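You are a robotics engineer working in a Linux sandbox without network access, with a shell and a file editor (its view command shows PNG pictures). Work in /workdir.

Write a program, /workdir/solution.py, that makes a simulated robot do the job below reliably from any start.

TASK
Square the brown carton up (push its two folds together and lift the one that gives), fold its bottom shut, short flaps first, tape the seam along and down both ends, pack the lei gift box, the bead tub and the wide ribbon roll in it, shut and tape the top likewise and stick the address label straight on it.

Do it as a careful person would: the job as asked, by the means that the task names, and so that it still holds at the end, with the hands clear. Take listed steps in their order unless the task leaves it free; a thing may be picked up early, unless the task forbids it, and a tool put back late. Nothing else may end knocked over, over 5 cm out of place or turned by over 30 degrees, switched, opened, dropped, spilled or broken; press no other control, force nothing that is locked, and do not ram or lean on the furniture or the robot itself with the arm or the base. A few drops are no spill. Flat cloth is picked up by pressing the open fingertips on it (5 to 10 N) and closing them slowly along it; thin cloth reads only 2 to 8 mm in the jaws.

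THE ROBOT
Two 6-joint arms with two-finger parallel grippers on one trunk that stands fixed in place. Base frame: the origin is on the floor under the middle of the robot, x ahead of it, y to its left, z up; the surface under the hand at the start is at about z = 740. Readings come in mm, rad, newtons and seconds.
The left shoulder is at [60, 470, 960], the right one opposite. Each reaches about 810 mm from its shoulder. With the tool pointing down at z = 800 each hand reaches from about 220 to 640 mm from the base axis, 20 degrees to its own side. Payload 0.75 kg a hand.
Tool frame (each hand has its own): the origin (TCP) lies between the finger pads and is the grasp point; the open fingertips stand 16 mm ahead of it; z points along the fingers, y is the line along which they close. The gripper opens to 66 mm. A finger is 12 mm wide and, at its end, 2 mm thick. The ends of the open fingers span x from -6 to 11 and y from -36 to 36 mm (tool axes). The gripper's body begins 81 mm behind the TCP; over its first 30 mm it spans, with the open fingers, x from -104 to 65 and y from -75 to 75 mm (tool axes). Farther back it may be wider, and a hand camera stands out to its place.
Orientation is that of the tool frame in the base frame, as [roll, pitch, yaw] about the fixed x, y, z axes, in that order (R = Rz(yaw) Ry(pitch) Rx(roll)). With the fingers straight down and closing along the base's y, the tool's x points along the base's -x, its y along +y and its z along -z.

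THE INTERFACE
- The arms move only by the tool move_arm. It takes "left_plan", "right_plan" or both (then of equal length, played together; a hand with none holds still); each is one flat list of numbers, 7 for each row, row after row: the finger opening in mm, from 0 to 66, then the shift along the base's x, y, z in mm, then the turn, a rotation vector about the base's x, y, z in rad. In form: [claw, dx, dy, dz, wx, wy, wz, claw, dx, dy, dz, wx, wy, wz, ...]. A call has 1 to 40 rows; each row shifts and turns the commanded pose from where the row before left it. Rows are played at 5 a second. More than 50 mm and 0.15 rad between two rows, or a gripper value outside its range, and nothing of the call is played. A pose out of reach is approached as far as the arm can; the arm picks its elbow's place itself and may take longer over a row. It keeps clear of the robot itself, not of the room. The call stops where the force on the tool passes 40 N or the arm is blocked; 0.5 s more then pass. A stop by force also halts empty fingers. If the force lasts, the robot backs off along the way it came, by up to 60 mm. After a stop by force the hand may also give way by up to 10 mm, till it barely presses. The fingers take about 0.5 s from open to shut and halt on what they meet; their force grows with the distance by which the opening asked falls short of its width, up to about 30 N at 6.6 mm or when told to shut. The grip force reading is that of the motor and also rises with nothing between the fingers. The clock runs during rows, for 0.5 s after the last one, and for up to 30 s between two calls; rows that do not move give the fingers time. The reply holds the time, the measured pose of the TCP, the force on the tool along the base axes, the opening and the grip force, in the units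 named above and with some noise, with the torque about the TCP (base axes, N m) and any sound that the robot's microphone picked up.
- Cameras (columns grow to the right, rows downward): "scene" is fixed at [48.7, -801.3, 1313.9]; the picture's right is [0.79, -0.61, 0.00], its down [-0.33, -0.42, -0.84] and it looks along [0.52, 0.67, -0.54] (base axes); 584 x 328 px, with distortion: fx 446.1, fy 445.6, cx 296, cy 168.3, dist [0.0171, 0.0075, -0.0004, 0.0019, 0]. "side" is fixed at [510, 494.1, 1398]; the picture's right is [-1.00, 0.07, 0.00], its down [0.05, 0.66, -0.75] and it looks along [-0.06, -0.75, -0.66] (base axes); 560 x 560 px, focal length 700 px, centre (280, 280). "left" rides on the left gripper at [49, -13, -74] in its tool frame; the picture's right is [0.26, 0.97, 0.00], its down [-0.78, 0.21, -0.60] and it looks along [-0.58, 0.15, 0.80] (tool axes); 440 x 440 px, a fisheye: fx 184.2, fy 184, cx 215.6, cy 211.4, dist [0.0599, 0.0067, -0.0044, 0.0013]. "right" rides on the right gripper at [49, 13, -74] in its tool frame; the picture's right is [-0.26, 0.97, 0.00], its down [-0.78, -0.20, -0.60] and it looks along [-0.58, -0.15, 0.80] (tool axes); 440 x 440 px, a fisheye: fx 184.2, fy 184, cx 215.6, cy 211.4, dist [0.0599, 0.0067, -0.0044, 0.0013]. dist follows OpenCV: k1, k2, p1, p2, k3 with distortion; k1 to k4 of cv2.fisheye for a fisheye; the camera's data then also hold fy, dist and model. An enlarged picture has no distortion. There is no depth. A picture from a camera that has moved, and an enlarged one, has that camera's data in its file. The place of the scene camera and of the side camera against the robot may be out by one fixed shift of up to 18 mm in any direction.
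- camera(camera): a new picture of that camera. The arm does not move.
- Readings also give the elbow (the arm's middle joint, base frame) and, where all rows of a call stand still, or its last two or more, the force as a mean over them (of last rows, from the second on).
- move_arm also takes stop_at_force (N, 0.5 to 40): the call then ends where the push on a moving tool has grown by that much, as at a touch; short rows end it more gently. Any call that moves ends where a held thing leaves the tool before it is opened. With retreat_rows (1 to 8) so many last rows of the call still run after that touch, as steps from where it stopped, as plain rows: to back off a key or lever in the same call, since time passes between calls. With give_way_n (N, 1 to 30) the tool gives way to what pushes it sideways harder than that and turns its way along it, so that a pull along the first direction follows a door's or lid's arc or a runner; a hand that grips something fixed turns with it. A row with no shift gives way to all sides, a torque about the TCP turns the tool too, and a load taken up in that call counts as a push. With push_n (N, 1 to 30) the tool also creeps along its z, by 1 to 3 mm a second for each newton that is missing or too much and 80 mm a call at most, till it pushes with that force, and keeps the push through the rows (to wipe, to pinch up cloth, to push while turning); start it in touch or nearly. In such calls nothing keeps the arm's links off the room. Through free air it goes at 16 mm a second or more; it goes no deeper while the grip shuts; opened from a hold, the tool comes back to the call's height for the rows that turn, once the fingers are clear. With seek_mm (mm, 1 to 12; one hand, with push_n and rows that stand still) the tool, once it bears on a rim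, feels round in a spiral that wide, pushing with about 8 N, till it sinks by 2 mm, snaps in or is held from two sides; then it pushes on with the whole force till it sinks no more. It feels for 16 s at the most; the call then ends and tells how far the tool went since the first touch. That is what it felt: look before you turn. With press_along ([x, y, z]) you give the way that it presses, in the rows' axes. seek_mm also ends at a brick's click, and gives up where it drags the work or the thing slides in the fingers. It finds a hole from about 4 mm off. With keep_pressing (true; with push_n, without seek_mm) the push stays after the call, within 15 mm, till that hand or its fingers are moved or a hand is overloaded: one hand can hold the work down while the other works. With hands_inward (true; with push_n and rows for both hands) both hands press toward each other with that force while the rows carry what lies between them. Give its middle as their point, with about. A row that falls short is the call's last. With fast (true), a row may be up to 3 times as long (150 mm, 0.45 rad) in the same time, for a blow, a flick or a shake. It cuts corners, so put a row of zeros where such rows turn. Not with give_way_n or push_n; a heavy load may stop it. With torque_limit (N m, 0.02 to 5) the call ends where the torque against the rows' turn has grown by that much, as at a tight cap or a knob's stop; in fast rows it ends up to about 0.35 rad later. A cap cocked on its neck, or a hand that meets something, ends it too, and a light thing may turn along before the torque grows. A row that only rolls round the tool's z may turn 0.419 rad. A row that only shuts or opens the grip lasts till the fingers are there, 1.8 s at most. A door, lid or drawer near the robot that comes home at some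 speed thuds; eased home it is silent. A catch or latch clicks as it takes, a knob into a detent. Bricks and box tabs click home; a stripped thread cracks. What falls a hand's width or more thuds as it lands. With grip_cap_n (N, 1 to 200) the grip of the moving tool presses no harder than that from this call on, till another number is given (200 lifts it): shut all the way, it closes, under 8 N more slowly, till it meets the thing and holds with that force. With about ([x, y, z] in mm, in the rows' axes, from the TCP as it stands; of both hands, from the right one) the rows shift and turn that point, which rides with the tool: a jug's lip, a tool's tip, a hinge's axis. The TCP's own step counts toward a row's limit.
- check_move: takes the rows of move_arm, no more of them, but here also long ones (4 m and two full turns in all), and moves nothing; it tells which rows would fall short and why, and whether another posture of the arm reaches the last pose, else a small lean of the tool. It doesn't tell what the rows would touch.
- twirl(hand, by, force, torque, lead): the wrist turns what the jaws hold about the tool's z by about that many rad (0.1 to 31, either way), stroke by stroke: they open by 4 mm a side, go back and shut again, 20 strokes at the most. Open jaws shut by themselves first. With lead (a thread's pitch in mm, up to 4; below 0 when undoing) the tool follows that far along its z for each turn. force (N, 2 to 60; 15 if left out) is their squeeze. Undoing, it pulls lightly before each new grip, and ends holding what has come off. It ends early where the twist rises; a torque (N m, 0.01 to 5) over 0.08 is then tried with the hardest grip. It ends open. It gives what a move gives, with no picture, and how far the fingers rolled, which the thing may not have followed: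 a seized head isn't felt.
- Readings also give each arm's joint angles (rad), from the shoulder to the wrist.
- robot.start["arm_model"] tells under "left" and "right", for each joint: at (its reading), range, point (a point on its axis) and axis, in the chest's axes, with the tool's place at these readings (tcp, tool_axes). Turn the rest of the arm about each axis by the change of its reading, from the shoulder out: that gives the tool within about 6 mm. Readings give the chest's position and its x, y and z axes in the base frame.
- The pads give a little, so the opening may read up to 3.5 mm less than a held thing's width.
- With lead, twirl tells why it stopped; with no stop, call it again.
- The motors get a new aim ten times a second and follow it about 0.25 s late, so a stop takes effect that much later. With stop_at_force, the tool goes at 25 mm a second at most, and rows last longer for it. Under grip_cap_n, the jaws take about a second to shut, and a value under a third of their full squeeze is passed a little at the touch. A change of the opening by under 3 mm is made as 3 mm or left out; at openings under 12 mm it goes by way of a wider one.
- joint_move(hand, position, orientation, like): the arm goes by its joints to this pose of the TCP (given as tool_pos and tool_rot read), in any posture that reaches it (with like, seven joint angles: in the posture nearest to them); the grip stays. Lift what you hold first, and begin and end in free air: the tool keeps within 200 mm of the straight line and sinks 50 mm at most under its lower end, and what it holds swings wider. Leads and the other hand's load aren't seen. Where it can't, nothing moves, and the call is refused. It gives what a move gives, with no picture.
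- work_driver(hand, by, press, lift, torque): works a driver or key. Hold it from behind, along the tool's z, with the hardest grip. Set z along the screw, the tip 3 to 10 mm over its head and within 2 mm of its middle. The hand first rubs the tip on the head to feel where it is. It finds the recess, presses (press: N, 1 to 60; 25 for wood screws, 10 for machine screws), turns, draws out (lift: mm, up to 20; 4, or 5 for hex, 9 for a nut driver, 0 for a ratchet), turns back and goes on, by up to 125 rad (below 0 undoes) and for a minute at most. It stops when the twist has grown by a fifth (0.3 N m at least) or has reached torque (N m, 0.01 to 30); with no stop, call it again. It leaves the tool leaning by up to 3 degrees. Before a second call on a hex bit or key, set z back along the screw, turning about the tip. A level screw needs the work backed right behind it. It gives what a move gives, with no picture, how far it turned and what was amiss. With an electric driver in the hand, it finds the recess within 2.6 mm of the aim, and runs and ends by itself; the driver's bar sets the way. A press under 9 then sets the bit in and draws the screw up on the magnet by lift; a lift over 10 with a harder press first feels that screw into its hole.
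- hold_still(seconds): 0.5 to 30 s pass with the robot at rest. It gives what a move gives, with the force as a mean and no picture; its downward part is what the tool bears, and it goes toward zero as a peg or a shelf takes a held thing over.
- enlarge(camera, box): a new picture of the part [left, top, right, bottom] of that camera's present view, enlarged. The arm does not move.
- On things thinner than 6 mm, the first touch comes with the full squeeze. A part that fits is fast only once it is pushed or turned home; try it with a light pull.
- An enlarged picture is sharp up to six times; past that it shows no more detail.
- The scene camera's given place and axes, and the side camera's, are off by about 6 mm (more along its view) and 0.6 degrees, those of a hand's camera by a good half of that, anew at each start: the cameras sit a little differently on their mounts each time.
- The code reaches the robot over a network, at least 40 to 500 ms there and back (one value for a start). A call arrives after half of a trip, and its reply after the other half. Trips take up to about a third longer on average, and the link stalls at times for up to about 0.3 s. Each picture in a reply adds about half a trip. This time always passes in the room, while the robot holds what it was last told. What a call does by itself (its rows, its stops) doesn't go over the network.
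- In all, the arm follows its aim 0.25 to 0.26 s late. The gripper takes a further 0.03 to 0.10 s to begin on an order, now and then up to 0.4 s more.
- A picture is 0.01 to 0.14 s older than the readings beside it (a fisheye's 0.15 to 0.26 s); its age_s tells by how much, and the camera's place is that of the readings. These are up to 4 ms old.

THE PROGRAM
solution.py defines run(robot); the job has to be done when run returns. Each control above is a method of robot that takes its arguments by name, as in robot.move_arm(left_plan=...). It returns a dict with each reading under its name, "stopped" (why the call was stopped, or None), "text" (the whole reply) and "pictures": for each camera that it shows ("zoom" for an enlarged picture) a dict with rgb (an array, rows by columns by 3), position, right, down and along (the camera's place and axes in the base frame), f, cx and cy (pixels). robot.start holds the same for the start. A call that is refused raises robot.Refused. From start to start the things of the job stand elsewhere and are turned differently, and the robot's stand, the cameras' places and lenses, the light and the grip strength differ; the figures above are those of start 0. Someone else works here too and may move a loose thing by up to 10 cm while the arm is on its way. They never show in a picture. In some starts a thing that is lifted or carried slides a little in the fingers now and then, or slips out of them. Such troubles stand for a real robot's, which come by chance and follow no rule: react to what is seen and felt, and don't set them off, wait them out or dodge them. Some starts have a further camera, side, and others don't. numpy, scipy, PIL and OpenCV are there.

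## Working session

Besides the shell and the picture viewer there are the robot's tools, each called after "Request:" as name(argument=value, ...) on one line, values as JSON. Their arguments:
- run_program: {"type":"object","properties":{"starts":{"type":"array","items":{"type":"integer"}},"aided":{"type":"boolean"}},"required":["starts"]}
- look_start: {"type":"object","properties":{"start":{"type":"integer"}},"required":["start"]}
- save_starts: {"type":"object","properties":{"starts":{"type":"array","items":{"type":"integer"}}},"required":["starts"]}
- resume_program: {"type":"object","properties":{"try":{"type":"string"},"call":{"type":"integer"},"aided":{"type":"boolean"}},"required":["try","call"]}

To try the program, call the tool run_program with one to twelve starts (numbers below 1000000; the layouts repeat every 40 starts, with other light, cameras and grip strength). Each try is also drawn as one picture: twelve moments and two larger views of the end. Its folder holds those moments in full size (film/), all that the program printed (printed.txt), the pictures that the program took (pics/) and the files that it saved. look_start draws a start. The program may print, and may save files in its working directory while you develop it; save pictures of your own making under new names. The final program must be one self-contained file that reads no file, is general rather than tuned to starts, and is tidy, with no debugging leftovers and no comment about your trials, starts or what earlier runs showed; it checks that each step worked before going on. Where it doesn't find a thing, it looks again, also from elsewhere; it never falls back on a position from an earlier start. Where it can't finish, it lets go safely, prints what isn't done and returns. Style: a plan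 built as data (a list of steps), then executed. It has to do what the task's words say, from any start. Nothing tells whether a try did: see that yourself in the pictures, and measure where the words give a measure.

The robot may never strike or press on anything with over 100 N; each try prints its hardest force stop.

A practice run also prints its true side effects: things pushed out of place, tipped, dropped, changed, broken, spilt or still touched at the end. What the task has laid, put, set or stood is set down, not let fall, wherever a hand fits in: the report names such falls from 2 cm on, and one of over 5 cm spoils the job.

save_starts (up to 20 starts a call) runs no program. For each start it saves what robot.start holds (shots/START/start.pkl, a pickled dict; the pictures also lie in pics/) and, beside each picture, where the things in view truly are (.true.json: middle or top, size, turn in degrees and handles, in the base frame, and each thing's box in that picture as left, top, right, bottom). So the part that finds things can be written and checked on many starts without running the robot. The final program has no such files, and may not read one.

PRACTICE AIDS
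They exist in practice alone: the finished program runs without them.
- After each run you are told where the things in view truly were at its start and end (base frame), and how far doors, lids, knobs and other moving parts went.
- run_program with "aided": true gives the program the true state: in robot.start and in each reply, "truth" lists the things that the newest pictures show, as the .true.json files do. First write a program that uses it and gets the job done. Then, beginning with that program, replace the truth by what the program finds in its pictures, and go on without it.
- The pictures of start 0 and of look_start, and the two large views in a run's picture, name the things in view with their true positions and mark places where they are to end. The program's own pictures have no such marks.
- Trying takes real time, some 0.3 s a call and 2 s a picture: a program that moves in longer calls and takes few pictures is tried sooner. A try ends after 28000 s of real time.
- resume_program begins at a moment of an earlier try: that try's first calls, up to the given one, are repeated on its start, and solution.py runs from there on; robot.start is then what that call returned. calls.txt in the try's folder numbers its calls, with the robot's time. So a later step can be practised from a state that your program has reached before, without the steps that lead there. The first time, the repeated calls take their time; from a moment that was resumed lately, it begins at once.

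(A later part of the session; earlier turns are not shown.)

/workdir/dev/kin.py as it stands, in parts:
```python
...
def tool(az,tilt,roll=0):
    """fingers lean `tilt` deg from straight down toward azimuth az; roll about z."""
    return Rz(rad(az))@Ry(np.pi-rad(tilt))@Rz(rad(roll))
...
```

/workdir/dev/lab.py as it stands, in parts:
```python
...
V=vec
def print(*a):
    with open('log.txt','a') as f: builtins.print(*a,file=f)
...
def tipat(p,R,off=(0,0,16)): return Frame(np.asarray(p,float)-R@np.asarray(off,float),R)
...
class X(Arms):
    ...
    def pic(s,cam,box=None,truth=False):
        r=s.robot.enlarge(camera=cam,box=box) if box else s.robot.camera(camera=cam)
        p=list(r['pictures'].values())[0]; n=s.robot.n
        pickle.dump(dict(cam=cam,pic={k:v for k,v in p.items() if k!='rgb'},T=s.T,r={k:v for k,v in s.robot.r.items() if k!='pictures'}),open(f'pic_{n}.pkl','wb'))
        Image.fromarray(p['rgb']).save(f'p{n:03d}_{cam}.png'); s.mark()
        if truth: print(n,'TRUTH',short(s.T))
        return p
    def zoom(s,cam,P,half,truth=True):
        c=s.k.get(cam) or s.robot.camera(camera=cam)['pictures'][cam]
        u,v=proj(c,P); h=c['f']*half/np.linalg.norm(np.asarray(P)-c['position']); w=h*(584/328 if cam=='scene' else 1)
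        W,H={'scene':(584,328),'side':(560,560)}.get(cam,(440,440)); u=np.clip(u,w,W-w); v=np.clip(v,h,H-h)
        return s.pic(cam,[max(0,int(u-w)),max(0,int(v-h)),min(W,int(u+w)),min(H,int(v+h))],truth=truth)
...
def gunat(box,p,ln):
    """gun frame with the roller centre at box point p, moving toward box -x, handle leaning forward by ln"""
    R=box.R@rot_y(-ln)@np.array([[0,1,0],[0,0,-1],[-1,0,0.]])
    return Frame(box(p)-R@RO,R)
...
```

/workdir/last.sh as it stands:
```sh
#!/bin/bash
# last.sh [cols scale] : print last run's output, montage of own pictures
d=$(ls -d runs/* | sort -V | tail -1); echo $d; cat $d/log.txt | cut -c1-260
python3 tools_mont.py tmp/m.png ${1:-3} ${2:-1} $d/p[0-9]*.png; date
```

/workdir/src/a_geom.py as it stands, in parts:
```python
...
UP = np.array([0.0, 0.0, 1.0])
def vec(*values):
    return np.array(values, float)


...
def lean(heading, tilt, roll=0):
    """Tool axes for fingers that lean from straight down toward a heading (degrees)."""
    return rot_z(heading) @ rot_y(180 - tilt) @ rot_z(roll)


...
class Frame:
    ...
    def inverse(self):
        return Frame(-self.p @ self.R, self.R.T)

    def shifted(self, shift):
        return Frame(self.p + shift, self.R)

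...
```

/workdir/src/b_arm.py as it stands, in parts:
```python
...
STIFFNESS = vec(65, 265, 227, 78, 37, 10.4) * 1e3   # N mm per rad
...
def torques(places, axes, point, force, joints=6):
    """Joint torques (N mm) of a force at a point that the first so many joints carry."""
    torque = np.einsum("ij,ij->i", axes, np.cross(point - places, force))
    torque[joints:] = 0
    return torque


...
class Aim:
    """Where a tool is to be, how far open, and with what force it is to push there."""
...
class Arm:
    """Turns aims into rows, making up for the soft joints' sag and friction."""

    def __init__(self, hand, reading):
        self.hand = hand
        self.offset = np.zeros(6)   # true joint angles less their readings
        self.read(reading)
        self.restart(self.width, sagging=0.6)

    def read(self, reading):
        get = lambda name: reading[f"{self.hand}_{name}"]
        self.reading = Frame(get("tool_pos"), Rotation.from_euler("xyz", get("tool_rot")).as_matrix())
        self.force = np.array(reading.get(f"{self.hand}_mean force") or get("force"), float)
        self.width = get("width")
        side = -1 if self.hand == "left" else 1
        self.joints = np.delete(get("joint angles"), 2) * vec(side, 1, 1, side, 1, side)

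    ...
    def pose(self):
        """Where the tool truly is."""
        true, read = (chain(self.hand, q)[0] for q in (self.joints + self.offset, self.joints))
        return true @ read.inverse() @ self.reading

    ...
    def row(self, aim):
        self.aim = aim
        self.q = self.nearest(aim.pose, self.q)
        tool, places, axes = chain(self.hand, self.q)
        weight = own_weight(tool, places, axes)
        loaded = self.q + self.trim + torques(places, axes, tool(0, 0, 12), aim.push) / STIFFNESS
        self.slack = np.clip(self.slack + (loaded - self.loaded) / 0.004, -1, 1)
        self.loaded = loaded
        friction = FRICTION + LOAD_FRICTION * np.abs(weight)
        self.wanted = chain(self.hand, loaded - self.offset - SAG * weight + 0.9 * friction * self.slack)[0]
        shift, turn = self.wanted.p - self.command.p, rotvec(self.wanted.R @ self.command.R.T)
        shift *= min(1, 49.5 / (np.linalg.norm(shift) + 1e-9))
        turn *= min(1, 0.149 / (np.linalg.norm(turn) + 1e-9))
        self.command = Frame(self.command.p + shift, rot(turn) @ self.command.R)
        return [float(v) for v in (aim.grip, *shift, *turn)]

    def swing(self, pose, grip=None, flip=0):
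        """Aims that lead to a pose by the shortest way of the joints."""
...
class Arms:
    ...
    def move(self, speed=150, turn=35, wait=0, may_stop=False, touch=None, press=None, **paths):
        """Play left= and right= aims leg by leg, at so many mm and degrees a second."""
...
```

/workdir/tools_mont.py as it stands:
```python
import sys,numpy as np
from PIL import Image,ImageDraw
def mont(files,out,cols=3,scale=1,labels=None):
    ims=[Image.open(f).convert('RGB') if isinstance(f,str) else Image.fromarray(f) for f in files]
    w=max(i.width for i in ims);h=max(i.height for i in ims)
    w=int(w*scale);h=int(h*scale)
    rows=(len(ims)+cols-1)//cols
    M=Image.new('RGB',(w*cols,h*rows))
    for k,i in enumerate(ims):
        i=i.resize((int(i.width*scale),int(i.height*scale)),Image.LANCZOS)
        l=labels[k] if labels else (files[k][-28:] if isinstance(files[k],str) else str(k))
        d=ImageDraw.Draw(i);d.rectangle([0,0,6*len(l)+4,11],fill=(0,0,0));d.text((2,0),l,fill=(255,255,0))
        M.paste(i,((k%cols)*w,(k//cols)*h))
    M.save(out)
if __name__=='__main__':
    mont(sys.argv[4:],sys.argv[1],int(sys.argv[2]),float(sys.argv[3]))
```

Request:
resume_program(try="059_start16", call=135, aided=true)

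```text
start 16: the program ran to its end; ended at 398 s after 27 calls; force stops 0; side effects: order carton back bottom is still touched; order carton front bottom is still touched; order gun is still touched; picture: runs/061_start16/film.png
truly, at the start (base frame, mm): brown carton middle [479.0, -87.0, 742.0], turned -92.0 degrees; lei gift box middle [495.0, 193.0, 763.0], turned -97.0 degrees; brown carton inside top [434.0, -86.0, 818.0], turned -92.0 degrees; bead tub middle [427.0, 246.0, 767.0], turned -99.0 degrees; wide ribbon roll middle [414.0, 165.0, 764.0], turned -109.0 degrees; address label middle [626.0, 151.0, 815.0], turned -99.0 degrees; order tray middle [455.0, 199.0, 746.0], turned -99.0 degrees; brown carton front bottom flap middle [390.0, -84.0, 742.0], turned to 0.0 degrees (shut 90.0, open 0.0); brown carton back bottom flap middle [386.0, -234.0, 751.0], turned to 0.0 degrees (shut 90.0, open 0.0); brown carton left bottom flap middle [395.0, -49.0, 748.0], turned to 0.0 degrees (shut 90.0, open 0.0); brown carton right bottom flap middle [388.0, -269.0, 744.0], turned to -0.0 degrees (shut 90.0, open 0.0); brown carton back wall middle [474.0, -237.0, 751.0], turned to 178.0 degrees (shut 90.0, open 0.0); brown carton left wall middle [480.0, -52.0, 748.0], turned to 2.0 degrees (shut 90.0, open 0.0); brown carton right wall middle [473.0, -272.0, 744.0], turned to 2.0 degrees (shut 90.0, open 0.0); label feeder middle [651.0, 146.0, 777.0], turned -99.0 degrees; brown carton left top flap middle [565.0, -54.0, 748.0], turned to 0.0 degrees (shut 90.0, open 0.0)
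truly, at the end (base frame, mm): brown carton middle [339.0, -110.0, 866.0], turned -101.0 degrees; lei gift box middle [495.0, 193.0, 763.0], turned -97.0 degrees; brown carton inside top [414.0, -124.0, 911.0], turned -101.0 degrees; bead tub middle [427.0, 246.0, 767.0], turned -99.0 degrees; wide ribbon roll middle [414.0, 165.0, 764.0], turned -109.0 degrees; address label middle [626.0, 151.0, 815.0], turned -99.0 degrees; brown carton left bottom flap middle [428.0, -52.0, 913.0], turned to 90.0 degrees (shut 90.0, open 0.0); brown carton left wall middle [435.0, -15.0, 866.0], turned to 89.5 degrees (shut 90.0, open 0.0); red tape gun middle [364.0, -383.0, 969.0], turned 81.0 degrees; brown carton front bottom flap middle [376.0, -117.0, 917.0], turned to 90.3 degrees (shut 90.0, open 0.0); brown carton back bottom flap middle [452.0, -133.0, 917.0], turned to 90.3 degrees (shut 90.0, open 0.0); brown carton back wall middle [489.0, -140.0, 866.0], turned to 90.5 degrees (shut 90.0, open 0.0); brown carton left top flap middle [435.0, -15.0, 781.0], turned to -0.0 degrees (shut 90.0, open 0.0); brown carton right bottom flap middle [400.0, -197.0, 913.0], turned to 90.0 degrees (shut 90.0, open 0.0); brown carton front top flap middle [340.0, -110.0, 778.0], turned to 2.6 degrees (shut 90.0, open 0.0); brown carton back top flap middle [490.0, -140.0, 778.0], turned to -0.6 degrees (shut 90.0, open 0.0)
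truly, parts that move: brown carton front bottom flap turns from 90 (shut) to 0 (open) degrees: 0 at the start, 0 to 90.3 on the way, 90.3 at the end; brown carton back bottom flap turns from 90 (shut) to 0 (open) degrees: 0 at the start, 0 to 90.3 on the way, 90.3 at the end; brown carton left bottom flap turns from 90 (shut) to 0 (open) degrees: 0 at the start, 0 to 90 on the way, 90 at the end; brown carton right bottom flap turns from 90 (shut) to 0 (open) degrees: -0 at the start, -0 to 90 on the way, 90 at the end; brown carton back wall turns from 90 (shut) to 0 (open) degrees: 178 at the start, 90.4 to 178 on the way, 90.5 at the end; brown carton left wall turns from 90 (shut) to 0 (open) degrees: 2 at the start, 2 to 89.6 on the way, 89.5 at the end; brown carton right wall turns from 90 (shut) to 0 (open) degrees: 2 at the start, 2 to 2 on the way, 2 at the end; brown carton left top flap turns from 90 (shut) to 0 (open) degrees: 0 at the start, 0 to 0 on the way, -0 at the end
```

```bash
cd /workdir && ./last.sh 4 0.6
```

```text
runs/061_start16
-15 4 [-0.8  6.3 -2.2] [-2.6 -4.2 -4.4] [ 0.3 -2.4 -6.7]
-32 2 [-1.3  4.5 -3.2] [-2.6 -3.  -4.8] [ 0.7 -1.9 -6. ]
-32 5 [-1.3  8.4 -2.7] [-3.  -4.8 -4.2] [ 0.3 -3.4 -6.4]
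-32 8 [-2.  13.6 -1.7] [-3.1 -6.  -4.5] [ 0.6 -4.8 -6.6]
TROUBLE a move ended early: right hand out of reach, approached as far as the arm can: row 2 (row 2: the arm can't tak
161 TRUTH Bb=90.3 Bf=90.3 Bl=90 Br=90 Tf=2.6 wl=89.5 carton[339, -110, 866] y-101 t90
ENDED a move ended early: right hand out of reach, approached as far as the arm can: row 2 (row 2: the arm
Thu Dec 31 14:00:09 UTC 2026
```

View /workdir/tmp/m.png

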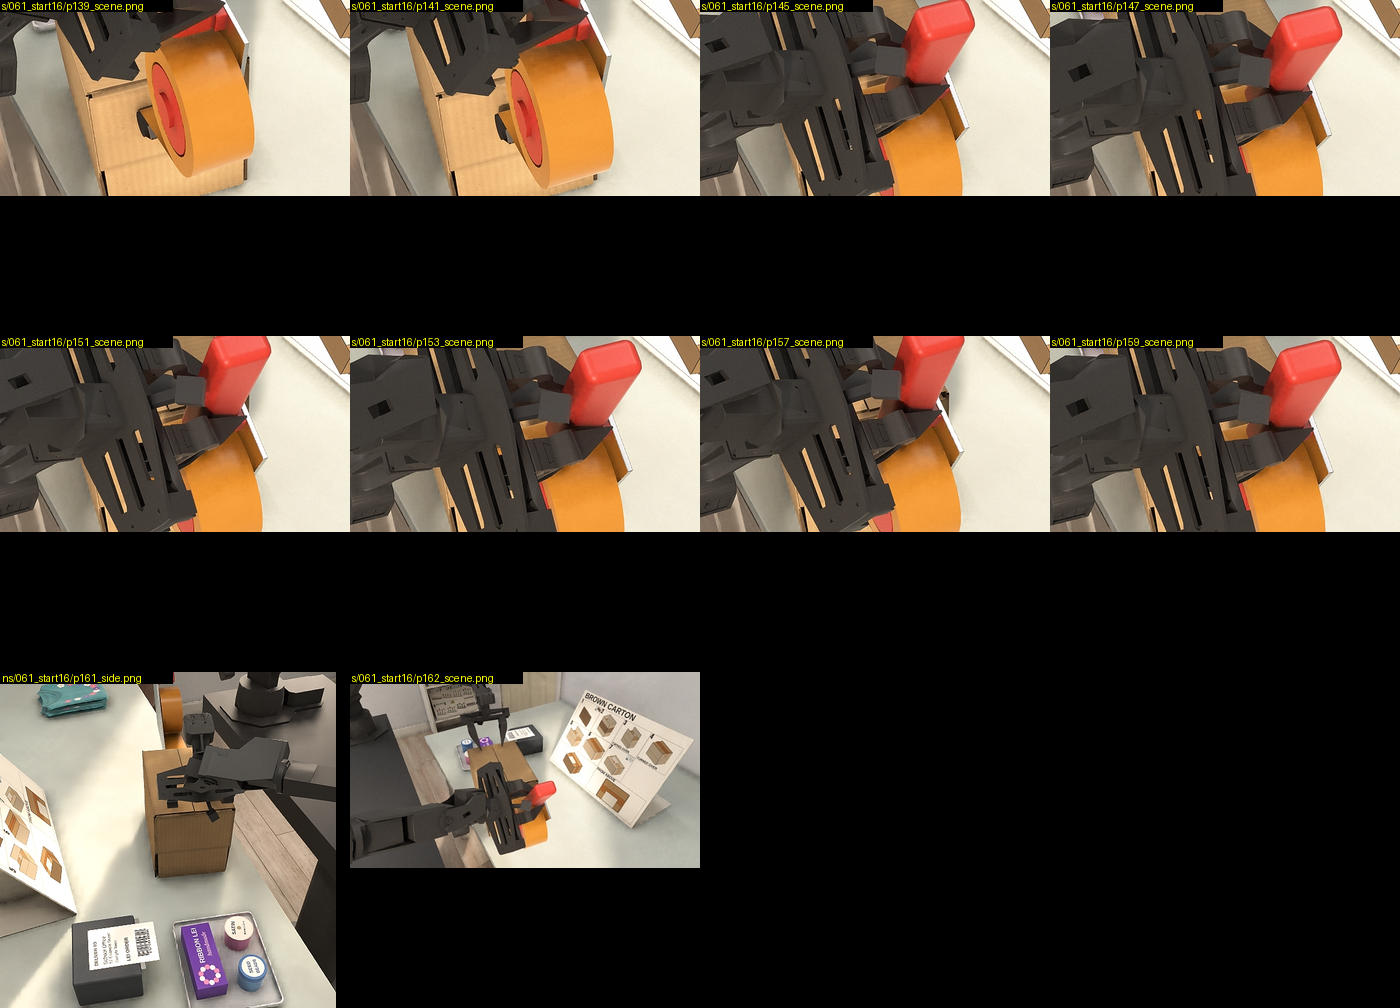

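```bash
cd /workdir && python3 - <<'E'
s=open('src/b_arm.py').read()
s=s.replace('''    """Turns aims into rows, making up for the soft joints' sag and friction."""
''','''    """Turns aims into rows, making up for the soft joints' sag and friction."""

    contact = vec(0, 0, 12)                 # where in the tool frame its pushes act
    load, load_at = 0.0, vec(0, 0, 0)       # the weight that it carries, and where
''')
s=s.replace('''        loaded = self.q + self.trim + torques(places, axes, tool(0, 0, 12), aim.push) / STIFFNESS
''','''        effort = (torques(places, axes, tool(self.contact), aim.push)
                  + torques(places, axes, tool(self.load_at), self.load * UP))
        loaded = self.q + self.trim + effort / STIFFNESS
''')
open('src/b_arm.py','w').write(s)
E
cat > solution.py <<'E'
import sys; sys.path.insert(0,'/workdir/dev')
from lab import *
@guarded
def run(robot):
    x=X(robot,('061_start16',159)); L=x['left']; R=x['right']; x.quiet=True
    B=x.k['B']; H=x.k['H']; R.contact=H(RO); R.load=3; R.load_at=H(35,0,0)
    def look(p):
        x.zoom('scene',B(p),110,truth=False)
    def at(p,ln,F=(0,0,0)): return Aim(gunat(B,p,ln)@H.inverse(),0,B.R@V(*F))
    x.move(right=at((140,0,60),20),speed=40); look((120,0,30))
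    x.move(right=at((140,0,100),20),speed=40); look((120,0,30))
E
python3 dev/mock.py 16
```

```text
mock ok
```

Request:
resume_program(try="061_start16", call=159, aided=true)

```text
start 16: the program ran to its end; ended at 404 s after 4 calls; force stops 0; side effects: order carton back bottom is still touched; order carton front bottom is still touched; order gun is still touched; picture: runs/062_start16/film.png
truly, at the start (base frame, mm): brown carton middle [479.0, -87.0, 742.0], turned -92.0 degrees; lei gift box middle [495.0, 193.0, 763.0], turned -97.0 degrees; brown carton inside top [434.0, -86.0, 818.0], turned -92.0 degrees; bead tub middle [427.0, 246.0, 767.0], turned -99.0 degrees; wide ribbon roll middle [414.0, 165.0, 764.0], turned -109.0 degrees; address label middle [626.0, 151.0, 815.0], turned -99.0 degrees; order tray middle [455.0, 199.0, 746.0], turned -99.0 degrees; brown carton front bottom flap middle [390.0, -84.0, 742.0], turned to 0.0 degrees (shut 90.0, open 0.0); brown carton back bottom flap middle [386.0, -234.0, 751.0], turned to 0.0 degrees (shut 90.0, open 0.0); brown carton left bottom flap middle [395.0, -49.0, 748.0], turned to 0.0 degrees (shut 90.0, open 0.0); brown carton right bottom flap middle [388.0, -269.0, 744.0], turned to -0.0 degrees (shut 90.0, open 0.0); brown carton back wall middle [474.0, -237.0, 751.0], turned to 178.0 degrees (shut 90.0, open 0.0); brown carton left wall middle [480.0, -52.0, 748.0], turned to 2.0 degrees (shut 90.0, open 0.0); brown carton right wall middle [473.0, -272.0, 744.0], turned to 2.0 degrees (shut 90.0, open 0.0); label feeder middle [651.0, 146.0, 777.0], turned -99.0 degrees; brown carton left top flap middle [565.0, -54.0, 748.0], turned to 0.0 degrees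 (shut 90.0, open 0.0)
truly, at the end (base frame, mm): brown carton middle [339.0, -110.0, 866.0], turned -101.0 degrees; lei gift box middle [495.0, 193.0, 763.0], turned -97.0 degrees; brown carton inside top [414.0, -124.0, 911.0], turned -101.0 degrees; bead tub middle [427.0, 246.0, 767.0], turned -99.0 degrees; wide ribbon roll middle [414.0, 165.0, 764.0], turned -109.0 degrees; address label middle [626.0, 151.0, 815.0], turned -99.0 degrees; brown carton left bottom flap middle [428.0, -52.0, 913.0], turned to 90.0 degrees (shut 90.0, open 0.0); brown carton left wall middle [435.0, -15.0, 866.0], turned to 89.5 degrees (shut 90.0, open 0.0); red tape gun middle [389.0, -260.0, 1114.0], turned -102.0 degrees; brown carton front bottom flap middle [376.0, -117.0, 917.0], turned to 90.3 degrees (shut 90.0, open 0.0); brown carton back bottom flap middle [452.0, -133.0, 917.0], turned to 90.3 degrees (shut 90.0, open 0.0); brown carton back wall middle [489.0, -140.0, 866.0], turned to 90.5 degrees (shut 90.0, open 0.0); brown carton left top flap middle [435.0, -15.0, 781.0], turned to -0.0 degrees (shut 90.0, open 0.0); brown carton right bottom flap middle [400.0, -197.0, 913.0], turned to 90.0 degrees (shut 90.0, open 0.0); brown carton front top flap middle [340.0, -110.0, 778.0], turned to 2.6 degrees (shut 90.0, open 0.0); brown carton back top flap middle [490.0, -140.0, 778.0], turned to -0.6 degrees (shut 90.0, open 0.0)
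truly, parts that move: brown carton front bottom flap turns from 90 (shut) to 0 (open) degrees: 0 at the start, 0 to 90.3 on the way, 90.3 at the end; brown carton back bottom flap turns from 90 (shut) to 0 (open) degrees: 0 at the start, 0 to 90.3 on the way, 90.3 at the end; brown carton left bottom flap turns from 90 (shut) to 0 (open) degrees: 0 at the start, 0 to 90 on the way, 90 at the end; brown carton right bottom flap turns from 90 (shut) to 0 (open) degrees: -0 at the start, -0 to 90 on the way, 90 at the end; brown carton back wall turns from 90 (shut) to 0 (open) degrees: 178 at the start, 90.4 to 178 on the way, 90.5 at the end; brown carton left wall turns from 90 (shut) to 0 (open) degrees: 2 at the start, 2 to 89.6 on the way, 89.5 at the end; brown carton right wall turns from 90 (shut) to 0 (open) degrees: 2 at the start, 2 to 2 on the way, 2 at the end; brown carton left top flap turns from 90 (shut) to 0 (open) degrees: 0 at the start, 0 to 0 on the way, -0 at the end
```

```bash
cd /workdir && ./last.sh 2 0.8; tail -5 runs/060_start16/calls.txt | cut -c1-400
```

```text
runs/062_start16
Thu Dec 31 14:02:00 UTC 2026
142 381.2 s move_arm
143 381.4 s enlarge
144 385.3 s move_arm
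145 385.5 s enlarge
146 385.8 s enlargecat: runs/062_start16/log.txt: No such file or directory
```

View /workdir/tmp/m.png

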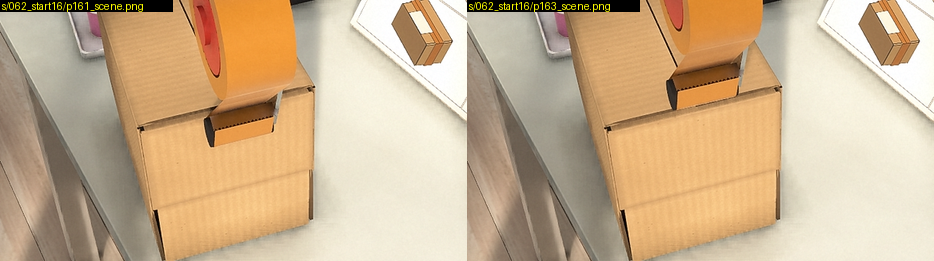

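```bash
cd /workdir; cat > solution.py <<'E'
import sys; sys.path.insert(0,'/workdir/dev')
from lab import *
@guarded
def run(robot):
    x=X(robot,('059_start16',135)); L=x['left']; R=x['right']; x.quiet=True
    B=x.k['B']; H=x.k['H']; R.contact=H(RO); R.load=3; R.load_at=H(35,0,0); R.trim*=0
    def look(p):
        x.zoom('scene',B(p),70,truth=False); print('R',B.inverse()(R.pose(R.contact)),R.force,x.robot.r['right_torque'])
    def at(p,ln,F=(0,0,0)): return Aim(gunat(B,p,ln)@H.inverse(),0,B.R@V(*F))
    x.move(right=[at((150,0,90),10),at((95,0,85),10)],speed=80); x.move(right=at((95,0,72),10),speed=20); look((95,0,60))
    for F in (0,2,4,7):
        x.move(right=at((95,0,65),10,(0,0,-F)),speed=10,wait=3); look((95,0,60))
    x.move(right=at((85,0,65),10,(0,0,-7)),speed=10,wait=3); look((95,0,60))
    x.move(right=at((60,0,65),10,(0,0,-7)),speed=10,wait=3); look((85,0,60))
    x.move(right=at((40,0,90),10),speed=20,wait=3); look((75,0,60))
    x.move(right=at((20,0,120),10),speed=20,wait=3); look((55,0,80))
    print(x.robot.r['text'][:1500])
E
python3 dev/mock.py 16
```

```text
mock ok
```

Request:
resume_program(try="059_start16", call=135, aided=true)

```text
start 16: the program ran to its end; ended at 391 s after 19 calls; force stops 0; side effects: order carton back bottom is still touched; order carton front bottom is still touched; order gun is still touched; picture: runs/063_start16/film.png
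truly, at the start (base frame, mm): brown carton middle [479.0, -87.0, 742.0], turned -92.0 degrees; lei gift box middle [495.0, 193.0, 763.0], turned -97.0 degrees; brown carton inside top [434.0, -86.0, 818.0], turned -92.0 degrees; bead tub middle [427.0, 246.0, 767.0], turned -99.0 degrees; wide ribbon roll middle [414.0, 165.0, 764.0], turned -109.0 degrees; address label middle [626.0, 151.0, 815.0], turned -99.0 degrees; order tray middle [455.0, 199.0, 746.0], turned -99.0 degrees; brown carton front bottom flap middle [390.0, -84.0, 742.0], turned to 0.0 degrees (shut 90.0, open 0.0); brown carton back bottom flap middle [386.0, -234.0, 751.0], turned to 0.0 degrees (shut 90.0, open 0.0); brown carton left bottom flap middle [395.0, -49.0, 748.0], turned to 0.0 degrees (shut 90.0, open 0.0); brown carton right bottom flap middle [388.0, -269.0, 744.0], turned to -0.0 degrees (shut 90.0, open 0.0); brown carton back wall middle [474.0, -237.0, 751.0], turned to 178.0 degrees (shut 90.0, open 0.0); brown carton left wall middle [480.0, -52.0, 748.0], turned to 2.0 degrees (shut 90.0, open 0.0); brown carton right wall middle [473.0, -272.0, 744.0], turned to 2.0 degrees (shut 90.0, open 0.0); label feeder middle [651.0, 146.0, 777.0], turned -99.0 degrees; brown carton left top flap middle [565.0, -54.0, 748.0], turned to 0.0 degrees (shut 90.0, open 0.0)
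truly, at the end (base frame, mm): brown carton middle [339.0, -110.0, 866.0], turned -101.0 degrees; lei gift box middle [495.0, 193.0, 763.0], turned -97.0 degrees; brown carton inside top [414.0, -124.0, 911.0], turned -101.0 degrees; bead tub middle [427.0, 246.0, 767.0], turned -99.0 degrees; wide ribbon roll middle [414.0, 165.0, 764.0], turned -109.0 degrees; address label middle [626.0, 151.0, 815.0], turned -99.0 degrees; brown carton left bottom flap middle [428.0, -52.0, 913.0], turned to 90.1 degrees (shut 90.0, open 0.0); brown carton left wall middle [435.0, -15.0, 866.0], turned to 89.5 degrees (shut 90.0, open 0.0); red tape gun middle [407.0, -169.0, 1132.0], turned -107.0 degrees; brown carton front bottom flap middle [376.0, -117.0, 917.0], turned to 90.3 degrees (shut 90.0, open 0.0); brown carton back bottom flap middle [452.0, -133.0, 917.0], turned to 90.3 degrees (shut 90.0, open 0.0); brown carton back wall middle [490.0, -140.0, 866.0], turned to 90.5 degrees (shut 90.0, open 0.0); brown carton left top flap middle [435.0, -15.0, 781.0], turned to -0.0 degrees (shut 90.0, open 0.0); brown carton right bottom flap middle [401.0, -197.0, 913.0], turned to 90.0 degrees (shut 90.0, open 0.0); brown carton front top flap middle [341.0, -110.0, 778.0], turned to 2.6 degrees (shut 90.0, open 0.0); brown carton back top flap middle [490.0, -140.0, 778.0], turned to -0.6 degrees (shut 90.0, open 0.0)
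truly, parts that move: brown carton front bottom flap turns from 90 (shut) to 0 (open) degrees: 0 at the start, 0 to 90.3 on the way, 90.3 at the end; brown carton back bottom flap turns from 90 (shut) to 0 (open) degrees: 0 at the start, 0 to 90.3 on the way, 90.3 at the end; brown carton left bottom flap turns from 90 (shut) to 0 (open) degrees: 0 at the start, 0 to 90.1 on the way, 90.1 at the end; brown carton right bottom flap turns from 90 (shut) to 0 (open) degrees: -0 at the start, -0 to 90 on the way, 90 at the end; brown carton back wall turns from 90 (shut) to 0 (open) degrees: 178 at the start, 90.4 to 178 on the way, 90.5 at the end; brown carton left wall turns from 90 (shut) to 0 (open) degrees: 2 at the start, 2 to 89.6 on the way, 89.5 at the end; brown carton right wall turns from 90 (shut) to 0 (open) degrees: 2 at the start, 2 to 2 on the way, 2 at the end; brown carton left top flap turns from 90 (shut) to 0 (open) degrees: 0 at the start, 0 to 0 on the way, -0 at the end
```

```bash
cd /workdir && ./last.sh 3 0.8
```

```text
runs/063_start16
R [93.8 -0.6 74.7] [-0.2  0.  -2.3] [0.09, 0.04, -0.05]
R [93.7 -0.6 68.1] [ 0.1  0.  -2.5] [0.12, 0.01, -0.08]
R [94.1  0.5 66.9] [0.1 1.6 1.6] [0.17, 0.08, -0.05]
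R [94.3  0.8 66.8] [-0.6  0.1  3.8] [0.11, -0.01, 0.01]
R [94.3  0.8 66.8] [0.2 1.3 7.6] [0.15, -0.03, 0.01]
R [92.9  1.  67.1] [-2.  -3.3  3.4] [-0.07, -0.02, 0.05]
R [68.2  2.9 67.2] [-1.8 -3.9  4.5] [-0.12, -0.01, 0.04]
R [40.6 -1.3 90.9] [-2.1 -3.9 -6.3] [0.17, -0.13, 0.04]
R [ 21.    0.7 121. ] [-2.2 -4.1 -6.8] [0.15, -0.08, 0.05]
time: 390.9
left_tool_pos: [432.4, -34.9, 944.2]
left_tool_rot: [-3.109, 0.726, 1.403]
left_force: [0.8, -0.5, 19.1]
left_mean force: [0.77, -0.87, 19.5]
left_torque: [-0.09, -0.13, 0.07]
left_width: 64.9
left_finger_force: 0.1
left_joint angles: [0.752, 0.773, 0.0, 0.93, 0.688, 1.122, -1.208]
left_elbow: [243.8, 298.0, 1133.0]
right_tool_pos: [420.3, -150.4, 1180.1]
right_tool_rot: [2.859, -0.923, 0.005]
right_force: [-2.9, -3.9, -6.6]
right_mean force: [-2.23, -4.09, -6.78]
right_torque: [0.15, -0.08, 0.05]
right_width: 21.6
right_finger_force: 33.0
right_joint angles: [1.066, 0.258, 0.0, 1.107, -0.935, 1.562, -2.039]
right_elbow: [125.0, -352.3, 1235.0]
right joints allow a turn about the tool's z of: [5.061, -0.873]
chest position: [-0.1, -0.0, 960.0]
chest axes: [[1.0, 0.0, 0.0002], [0.0, 1.0, 0.0], [-0.0002, 0.0, 1.0]]
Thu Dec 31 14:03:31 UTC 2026
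```

View /workdir/tmp/m.png

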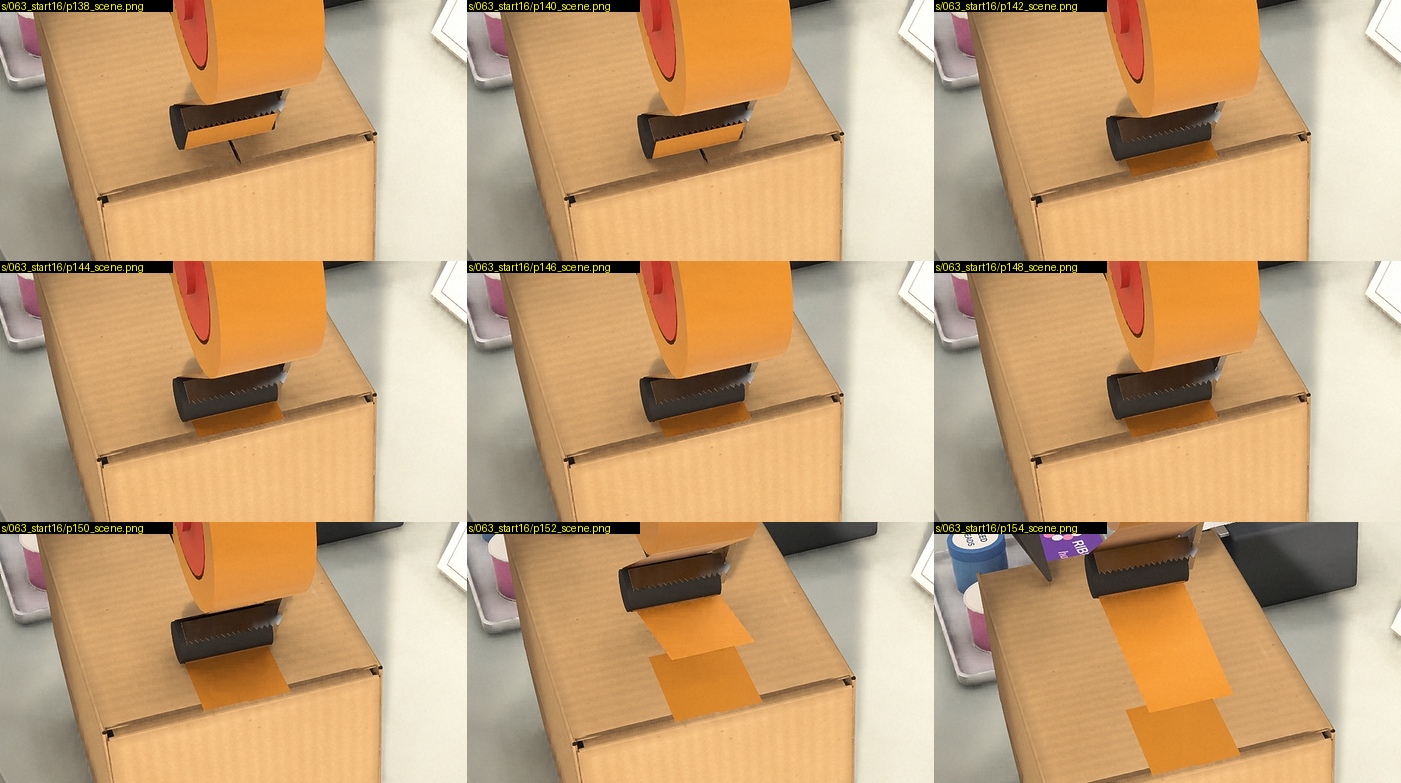

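```bash
cd /workdir; cat > solution.py <<'E'
import sys; sys.path.insert(0,'/workdir/dev')
from lab import *
@guarded
def run(robot):
    x=X(robot,('059_start16',135)); L=x['left']; R=x['right']; x.quiet=True
    B=x.k['B']; H=x.k['H']; R.contact=H(RO); R.load=3; R.load_at=H(35,0,0); R.trim*=0
    def rep(): print('R',B.inverse()(R.pose(R.contact)),R.force,x.robot.r['right_torque'])
    def look(p): x.zoom('scene',B(p),110,truth=False); rep()
    def at(p,ln,F=(0,0,0)): return Aim(gunat(B,p,ln)@H.inverse(),0,B.R@V(*F))
    x.move(left=Aim(push=(0,0,-16)))
    x.move(right=R.swing(at((165,0,10),-85).pose,flip=None)); rep()
    x.move(right=at((130,0,6),-85)); x.move(right=at((124,0,6),-85,(-6,0,0)),speed=20,wait=3); rep()
    x.move(right=at((124,0,36),-85,(-6,0,3)),speed=20,wait=2); rep()
    x.move(right=at((135,0,150),-85),speed=40); look((120,0,30)); x.zoom('side',B(120,0,80),110)
E
python3 dev/mock.py 16
```

```text
call 137 right {'sing'} [ -40.   40.  159.  -62.  -96. -108.]
mock ok
```

```bash
cd /workdir && cat > solution.py <<'E'
import sys; sys.path.insert(0,'/workdir/dev')
from lab import *
@guarded
def run(robot):
    x=X(robot,('063_start16',150)); L=x['left']; R=x['right']; x.quiet=True
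    B=x.k['B']; H=x.k['H']
    def rep(): print(x.robot.n,'R',B.inverse()(R.pose(R.contact)),R.force,x.robot.r['right_torque'])
    def look(p): x.zoom('side',B(p),90,truth=False); rep()
    def at(p,ln,F=(0,0,0)): return Aim(gunat(B,p,ln)@H.inverse(),0,B.R@V(*F))
    x.move(right=at((30,0,65),0,(-3,0,-5)),speed=20)
    for ln in (-20,-30,-40,-50,-58):
        x.move(right=at((30,0,65),ln,(-3,0,-4)),turn=15,wait=2); rep(); x.zoom('left',(0,0,0),1) if 0 else x.pic('left')
E
python3 dev/mock.py 16
```

```text
mock ok
```

```bash
cd /workdir && python3 - <<'E'
s=open('solution.py').read()
s=s.replace("; x.zoom('left',(0,0,0),1) if 0 else x.pic('left')","; x.zoom('scene',B(50,0,60),90,truth=False)")
s+="""    x.pic('left'); x.move(right=at((20,0,90),0),turn=25,wait=2); rep(); x.zoom('scene',B(50,0,60),90)
"""
open('solution.py','w').write(s)
E
python3 dev/mock.py 16
```

```text
mock ok
```

Request:
resume_program(try="063_start16", call=150, aided=true)

```text
start 16: the program ran to its end; ended at 402 s after 14 calls; force stops 0; side effects: order carton back bottom is still touched; order carton front bottom is still touched; order gun is still touched; picture: runs/064_start16/film.png
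truly, at the start (base frame, mm): brown carton middle [479.0, -87.0, 742.0], turned -92.0 degrees; lei gift box middle [495.0, 193.0, 763.0], turned -97.0 degrees; brown carton inside top [434.0, -86.0, 818.0], turned -92.0 degrees; bead tub middle [427.0, 246.0, 767.0], turned -99.0 degrees; wide ribbon roll middle [414.0, 165.0, 764.0], turned -109.0 degrees; address label middle [626.0, 151.0, 815.0], turned -99.0 degrees; order tray middle [455.0, 199.0, 746.0], turned -99.0 degrees; brown carton front bottom flap middle [390.0, -84.0, 742.0], turned to 0.0 degrees (shut 90.0, open 0.0); brown carton back bottom flap middle [386.0, -234.0, 751.0], turned to 0.0 degrees (shut 90.0, open 0.0); brown carton left bottom flap middle [395.0, -49.0, 748.0], turned to 0.0 degrees (shut 90.0, open 0.0); brown carton right bottom flap middle [388.0, -269.0, 744.0], turned to -0.0 degrees (shut 90.0, open 0.0); brown carton back wall middle [474.0, -237.0, 751.0], turned to 178.0 degrees (shut 90.0, open 0.0); brown carton left wall middle [480.0, -52.0, 748.0], turned to 2.0 degrees (shut 90.0, open 0.0); brown carton right wall middle [473.0, -272.0, 744.0], turned to 2.0 degrees (shut 90.0, open 0.0); label feeder middle [651.0, 146.0, 777.0], turned -99.0 degrees; brown carton left top flap middle [565.0, -54.0, 748.0], turned to 0.0 degrees (shut 90.0, open 0.0)
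truly, at the end (base frame, mm): brown carton middle [339.0, -110.0, 866.0], turned -101.0 degrees; lei gift box middle [495.0, 193.0, 763.0], turned -97.0 degrees; brown carton inside top [414.0, -124.0, 911.0], turned -101.0 degrees; bead tub middle [427.0, 246.0, 767.0], turned -99.0 degrees; wide ribbon roll middle [414.0, 165.0, 764.0], turned -109.0 degrees; address label middle [626.0, 151.0, 815.0], turned -99.0 degrees; brown carton left bottom flap middle [428.0, -52.0, 913.0], turned to 90.1 degrees (shut 90.0, open 0.0); brown carton left wall middle [435.0, -15.0, 866.0], turned to 89.5 degrees (shut 90.0, open 0.0); red tape gun middle [401.0, -193.0, 1097.0], turned 161.0 degrees; brown carton front bottom flap middle [376.0, -117.0, 917.0], turned to 90.3 degrees (shut 90.0, open 0.0); brown carton back bottom flap middle [452.0, -133.0, 917.0], turned to 90.3 degrees (shut 90.0, open 0.0); brown carton back wall middle [490.0, -140.0, 866.0], turned to 90.5 degrees (shut 90.0, open 0.0); brown carton left top flap middle [435.0, -15.0, 781.0], turned to -0.0 degrees (shut 90.0, open 0.0); brown carton right bottom flap middle [400.0, -197.0, 913.0], turned to 90.1 degrees (shut 90.0, open 0.0); brown carton front top flap middle [340.0, -110.0, 778.0], turned to 2.6 degrees (shut 90.0, open 0.0); brown carton back top flap middle [490.0, -140.0, 778.0], turned to -0.6 degrees (shut 90.0, open 0.0)
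truly, parts that move: brown carton front bottom flap turns from 90 (shut) to 0 (open) degrees: 0 at the start, 0 to 90.3 on the way, 90.3 at the end; brown carton back bottom flap turns from 90 (shut) to 0 (open) degrees: 0 at the start, 0 to 90.3 on the way, 90.3 at the end; brown carton left bottom flap turns from 90 (shut) to 0 (open) degrees: 0 at the start, 0 to 90.1 on the way, 90.1 at the end; brown carton right bottom flap turns from 90 (shut) to 0 (open) degrees: -0 at the start, -0 to 90.1 on the way, 90.1 at the end; brown carton back wall turns from 90 (shut) to 0 (open) degrees: 178 at the start, 90.4 to 178 on the way, 90.5 at the end; brown carton left wall turns from 90 (shut) to 0 (open) degrees: 2 at the start, 2 to 89.6 on the way, 89.5 at the end; brown carton right wall turns from 90 (shut) to 0 (open) degrees: 2 at the start, 2 to 89.5 on the way, 89.5 at the end; brown carton left top flap turns from 90 (shut) to 0 (open) degrees: 0 at the start, 0 to 0 on the way, -0 at the end
```

```bash
cd /workdir && ./last.sh 4 0.6
```

```text
runs/064_start16
152 R [18.4 -6.7 67.1] [ 1.9  3.3 -1.5] [0.07, 0.02, -0.08]
154 R [21.3 -7.4 66.7] [ 2.4  2.8 -1.7] [0.13, -0.06, -0.08]
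156 R [23.1 -7.6 66.4] [ 2.6  2.5 -1.6] [0.2, -0.04, -0.13]
158 R [27.2  0.6 78.1] [ 0.5 -2.   6.3] [0.33, -0.28, -0.1]
160 R [32.5 13.3 89.2] [-3.3 -8.1 12.6] [0.53, -0.11, 0.01]
163 R [22.2  0.  91.3] [-1.8 -2.8 -5.9] [0.1, -0.11, 0.05]
164 TRUTH Bb=90.3 Bf=90.3 Bl=90.1 Br=90.1 Tf=2.6 wl=89.5 carton[339, -110, 866] y-101 t90
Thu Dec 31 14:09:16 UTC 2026
```

View /workdir/tmp/m.png

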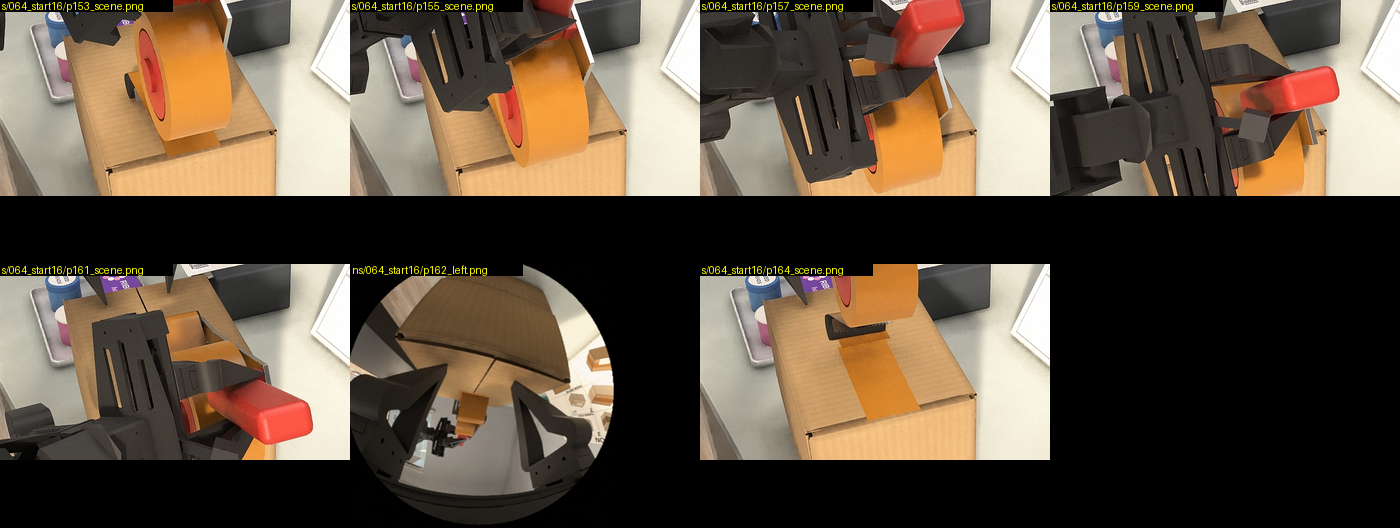

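```bash
cd /workdir; cat > solution.py <<'E'
import sys; sys.path.insert(0,'/workdir/dev')
from lab import *
@guarded
def run(robot):
    x=X(robot,('064_start16',164)); L=x['left']; R=x['right']; x.quiet=True
    B=x.k['B']; H=x.k['H']
    def rep(): print(x.robot.n,'R',B.inverse()(R.pose(R.contact)),R.force,x.robot.r['right_torque'])
    def look(p): x.zoom('scene',B(p),80,truth=False); x.pic('left'); rep()
    def at(p,ln,F=(0,0,0)): return Aim(gunat(B,p,ln)@H.inverse(),0,B.R@V(*F))
    Rl=lean(B.yaw,80,0)
    x.move(left=[L.aim.pose.shifted(20*UP),tipat(B(-150,0,70),L.aim.pose.R)],speed=80); x.move(left=[tipat(B(-140,0,-40),Rl)]); x.move(left=tipat(B(-115,0,-40),Rl),speed=30)
    x.move(right=[at((-10,0,65),0,(-3,0,-5)),at((-105,0,65),-5,(-3,0,-5))],speed=25); rep()
    x.move(right=[at((-150,0,66),-5,(-3,0,0))],speed=25); look((-113,0,60))
    for z in (40,25,10):
        x.move(right=[at((-150,0,z),0,(-2,0,-2))],speed=25,wait=2); look((-113,0,60))
    x.move(right=[at((-140,0,5),0,(0,0,-3))],speed=25,wait=2); look((-113,0,60)); x.zoom('side',B(-113,0,30),100)
E
python3 dev/mock.py 16
```

```text
mock ok
```

Request:
resume_program(try="064_start16", call=164, aided=true)

```text
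start 16: the program ran to its end; ended at 427 s after 20 calls; force stops 0; side effects: order gun is still touched; picture: runs/065_start16/film.png
truly, at the start (base frame, mm): brown carton middle [479.0, -87.0, 742.0], turned -92.0 degrees; lei gift box middle [495.0, 193.0, 763.0], turned -97.0 degrees; brown carton inside top [434.0, -86.0, 818.0], turned -92.0 degrees; bead tub middle [427.0, 246.0, 767.0], turned -99.0 degrees; wide ribbon roll middle [414.0, 165.0, 764.0], turned -109.0 degrees; address label middle [626.0, 151.0, 815.0], turned -99.0 degrees; order tray middle [455.0, 199.0, 746.0], turned -99.0 degrees; brown carton front bottom flap middle [390.0, -84.0, 742.0], turned to 0.0 degrees (shut 90.0, open 0.0); brown carton back bottom flap middle [386.0, -234.0, 751.0], turned to 0.0 degrees (shut 90.0, open 0.0); brown carton left bottom flap middle [395.0, -49.0, 748.0], turned to 0.0 degrees (shut 90.0, open 0.0); brown carton right bottom flap middle [388.0, -269.0, 744.0], turned to -0.0 degrees (shut 90.0, open 0.0); brown carton back wall middle [474.0, -237.0, 751.0], turned to 178.0 degrees (shut 90.0, open 0.0); brown carton left wall middle [480.0, -52.0, 748.0], turned to 2.0 degrees (shut 90.0, open 0.0); brown carton right wall middle [473.0, -272.0, 744.0], turned to 2.0 degrees (shut 90.0, open 0.0); label feeder middle [651.0, 146.0, 777.0], turned -99.0 degrees; brown carton left top flap middle [565.0, -54.0, 748.0], turned to 0.0 degrees (shut 90.0, open 0.0)
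truly, at the end (base frame, mm): brown carton middle [329.0, -154.0, 866.0], turned -102.0 degrees; lei gift box middle [495.0, 193.0, 763.0], turned -97.0 degrees; brown carton inside top [404.0, -169.0, 911.0], turned -102.0 degrees; bead tub middle [427.0, 246.0, 767.0], turned -99.0 degrees; wide ribbon roll middle [414.0, 165.0, 764.0], turned -109.0 degrees; address label middle [626.0, 151.0, 815.0], turned -99.0 degrees; brown carton left wall middle [427.0, -60.0, 866.0], turned to 89.5 degrees (shut 90.0, open 0.0); brown carton left top flap middle [427.0, -60.0, 782.0], turned to -0.0 degrees (shut 90.0, open 0.0); red tape gun middle [433.0, -34.0, 1006.0], turned 169.0 degrees; brown carton left bottom flap middle [419.0, -97.0, 913.0], turned to 90.0 degrees (shut 90.0, open 0.0); brown carton front top flap middle [330.0, -154.0, 778.0], turned to 1.1 degrees (shut 90.0, open 0.0); brown carton back wall middle [479.0, -186.0, 866.0], turned to 90.5 degrees (shut 90.0, open 0.0); brown carton front bottom flap middle [367.0, -161.0, 917.0], turned to 90.3 degrees (shut 90.0, open 0.0); brown carton back top flap middle [480.0, -186.0, 778.0], turned to -0.5 degrees (shut 90.0, open 0.0); brown carton back bottom flap middle [442.0, -178.0, 917.0], turned to 90.3 degrees (shut 90.0, open 0.0); order tray middle [455.0, 199.0, 746.0], turned -99.0 degrees
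truly, parts that move: brown carton front bottom flap turns from 90 (shut) to 0 (open) degrees: 0 at the start, 0 to 90.3 on the way, 90.3 at the end; brown carton back bottom flap turns from 90 (shut) to 0 (open) degrees: 0 at the start, 0 to 90.3 on the way, 90.3 at the end; brown carton left bottom flap turns from 90 (shut) to 0 (open) degrees: 0 at the start, 0 to 90.1 on the way, 90 at the end; brown carton right bottom flap turns from 90 (shut) to 0 (open) degrees: -0 at the start, -0 to 90.1 on the way, 90 at the end; brown carton back wall turns from 90 (shut) to 0 (open) degrees: 178 at the start, 90.5 to 178 on the way, 90.5 at the end; brown carton left wall turns from 90 (shut) to 0 (open) degrees: 2 at the start, 2 to 89.5 on the way, 89.5 at the end; brown carton right wall turns from 90 (shut) to 0 (open) degrees: 2 at the start, 2 to 89.5 on the way, 89.5 at the end; brown carton left top flap turns from 90 (shut) to 0 (open) degrees: 0 at the start, 0 to 0 on the way, -0 at the end
```

```bash
cd /workdir && ./last.sh 4 0.6
```

```text
runs/065_start16
168 R [-114.7   -9.2   55.7] [-1.9 -5.  -5.3] [0.1, -0.07, 0.04]
171 R [-167.1   -5.6   70.8] [-3.3 -6.4 -6.3] [0.07, -0.13, 0.03]
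174 R [-158.1   -3.3   38.2] [-3.3 -7.4 -6.6] [0.15, -0.06, 0.06]
177 R [-160.3   -2.9   19.4] [ 4.   8.3 -2.4] [0.09, 0.05, -0.02]
180 R [-163.8   -2.4   12.6] [4.3 9.1 0.1] [0.12, -0.05, -0.04]
183 R [-140.5    0.7    1.1] [ 3.9  8.1 -1. ] [0.12, -0.17, 0.03]
184 TRUTH Bb=90.3 Bf=90.3 Bl=90 Br=90 wl=89.5 carton[329, -154, 866] y-102 t90
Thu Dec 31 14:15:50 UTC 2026
```

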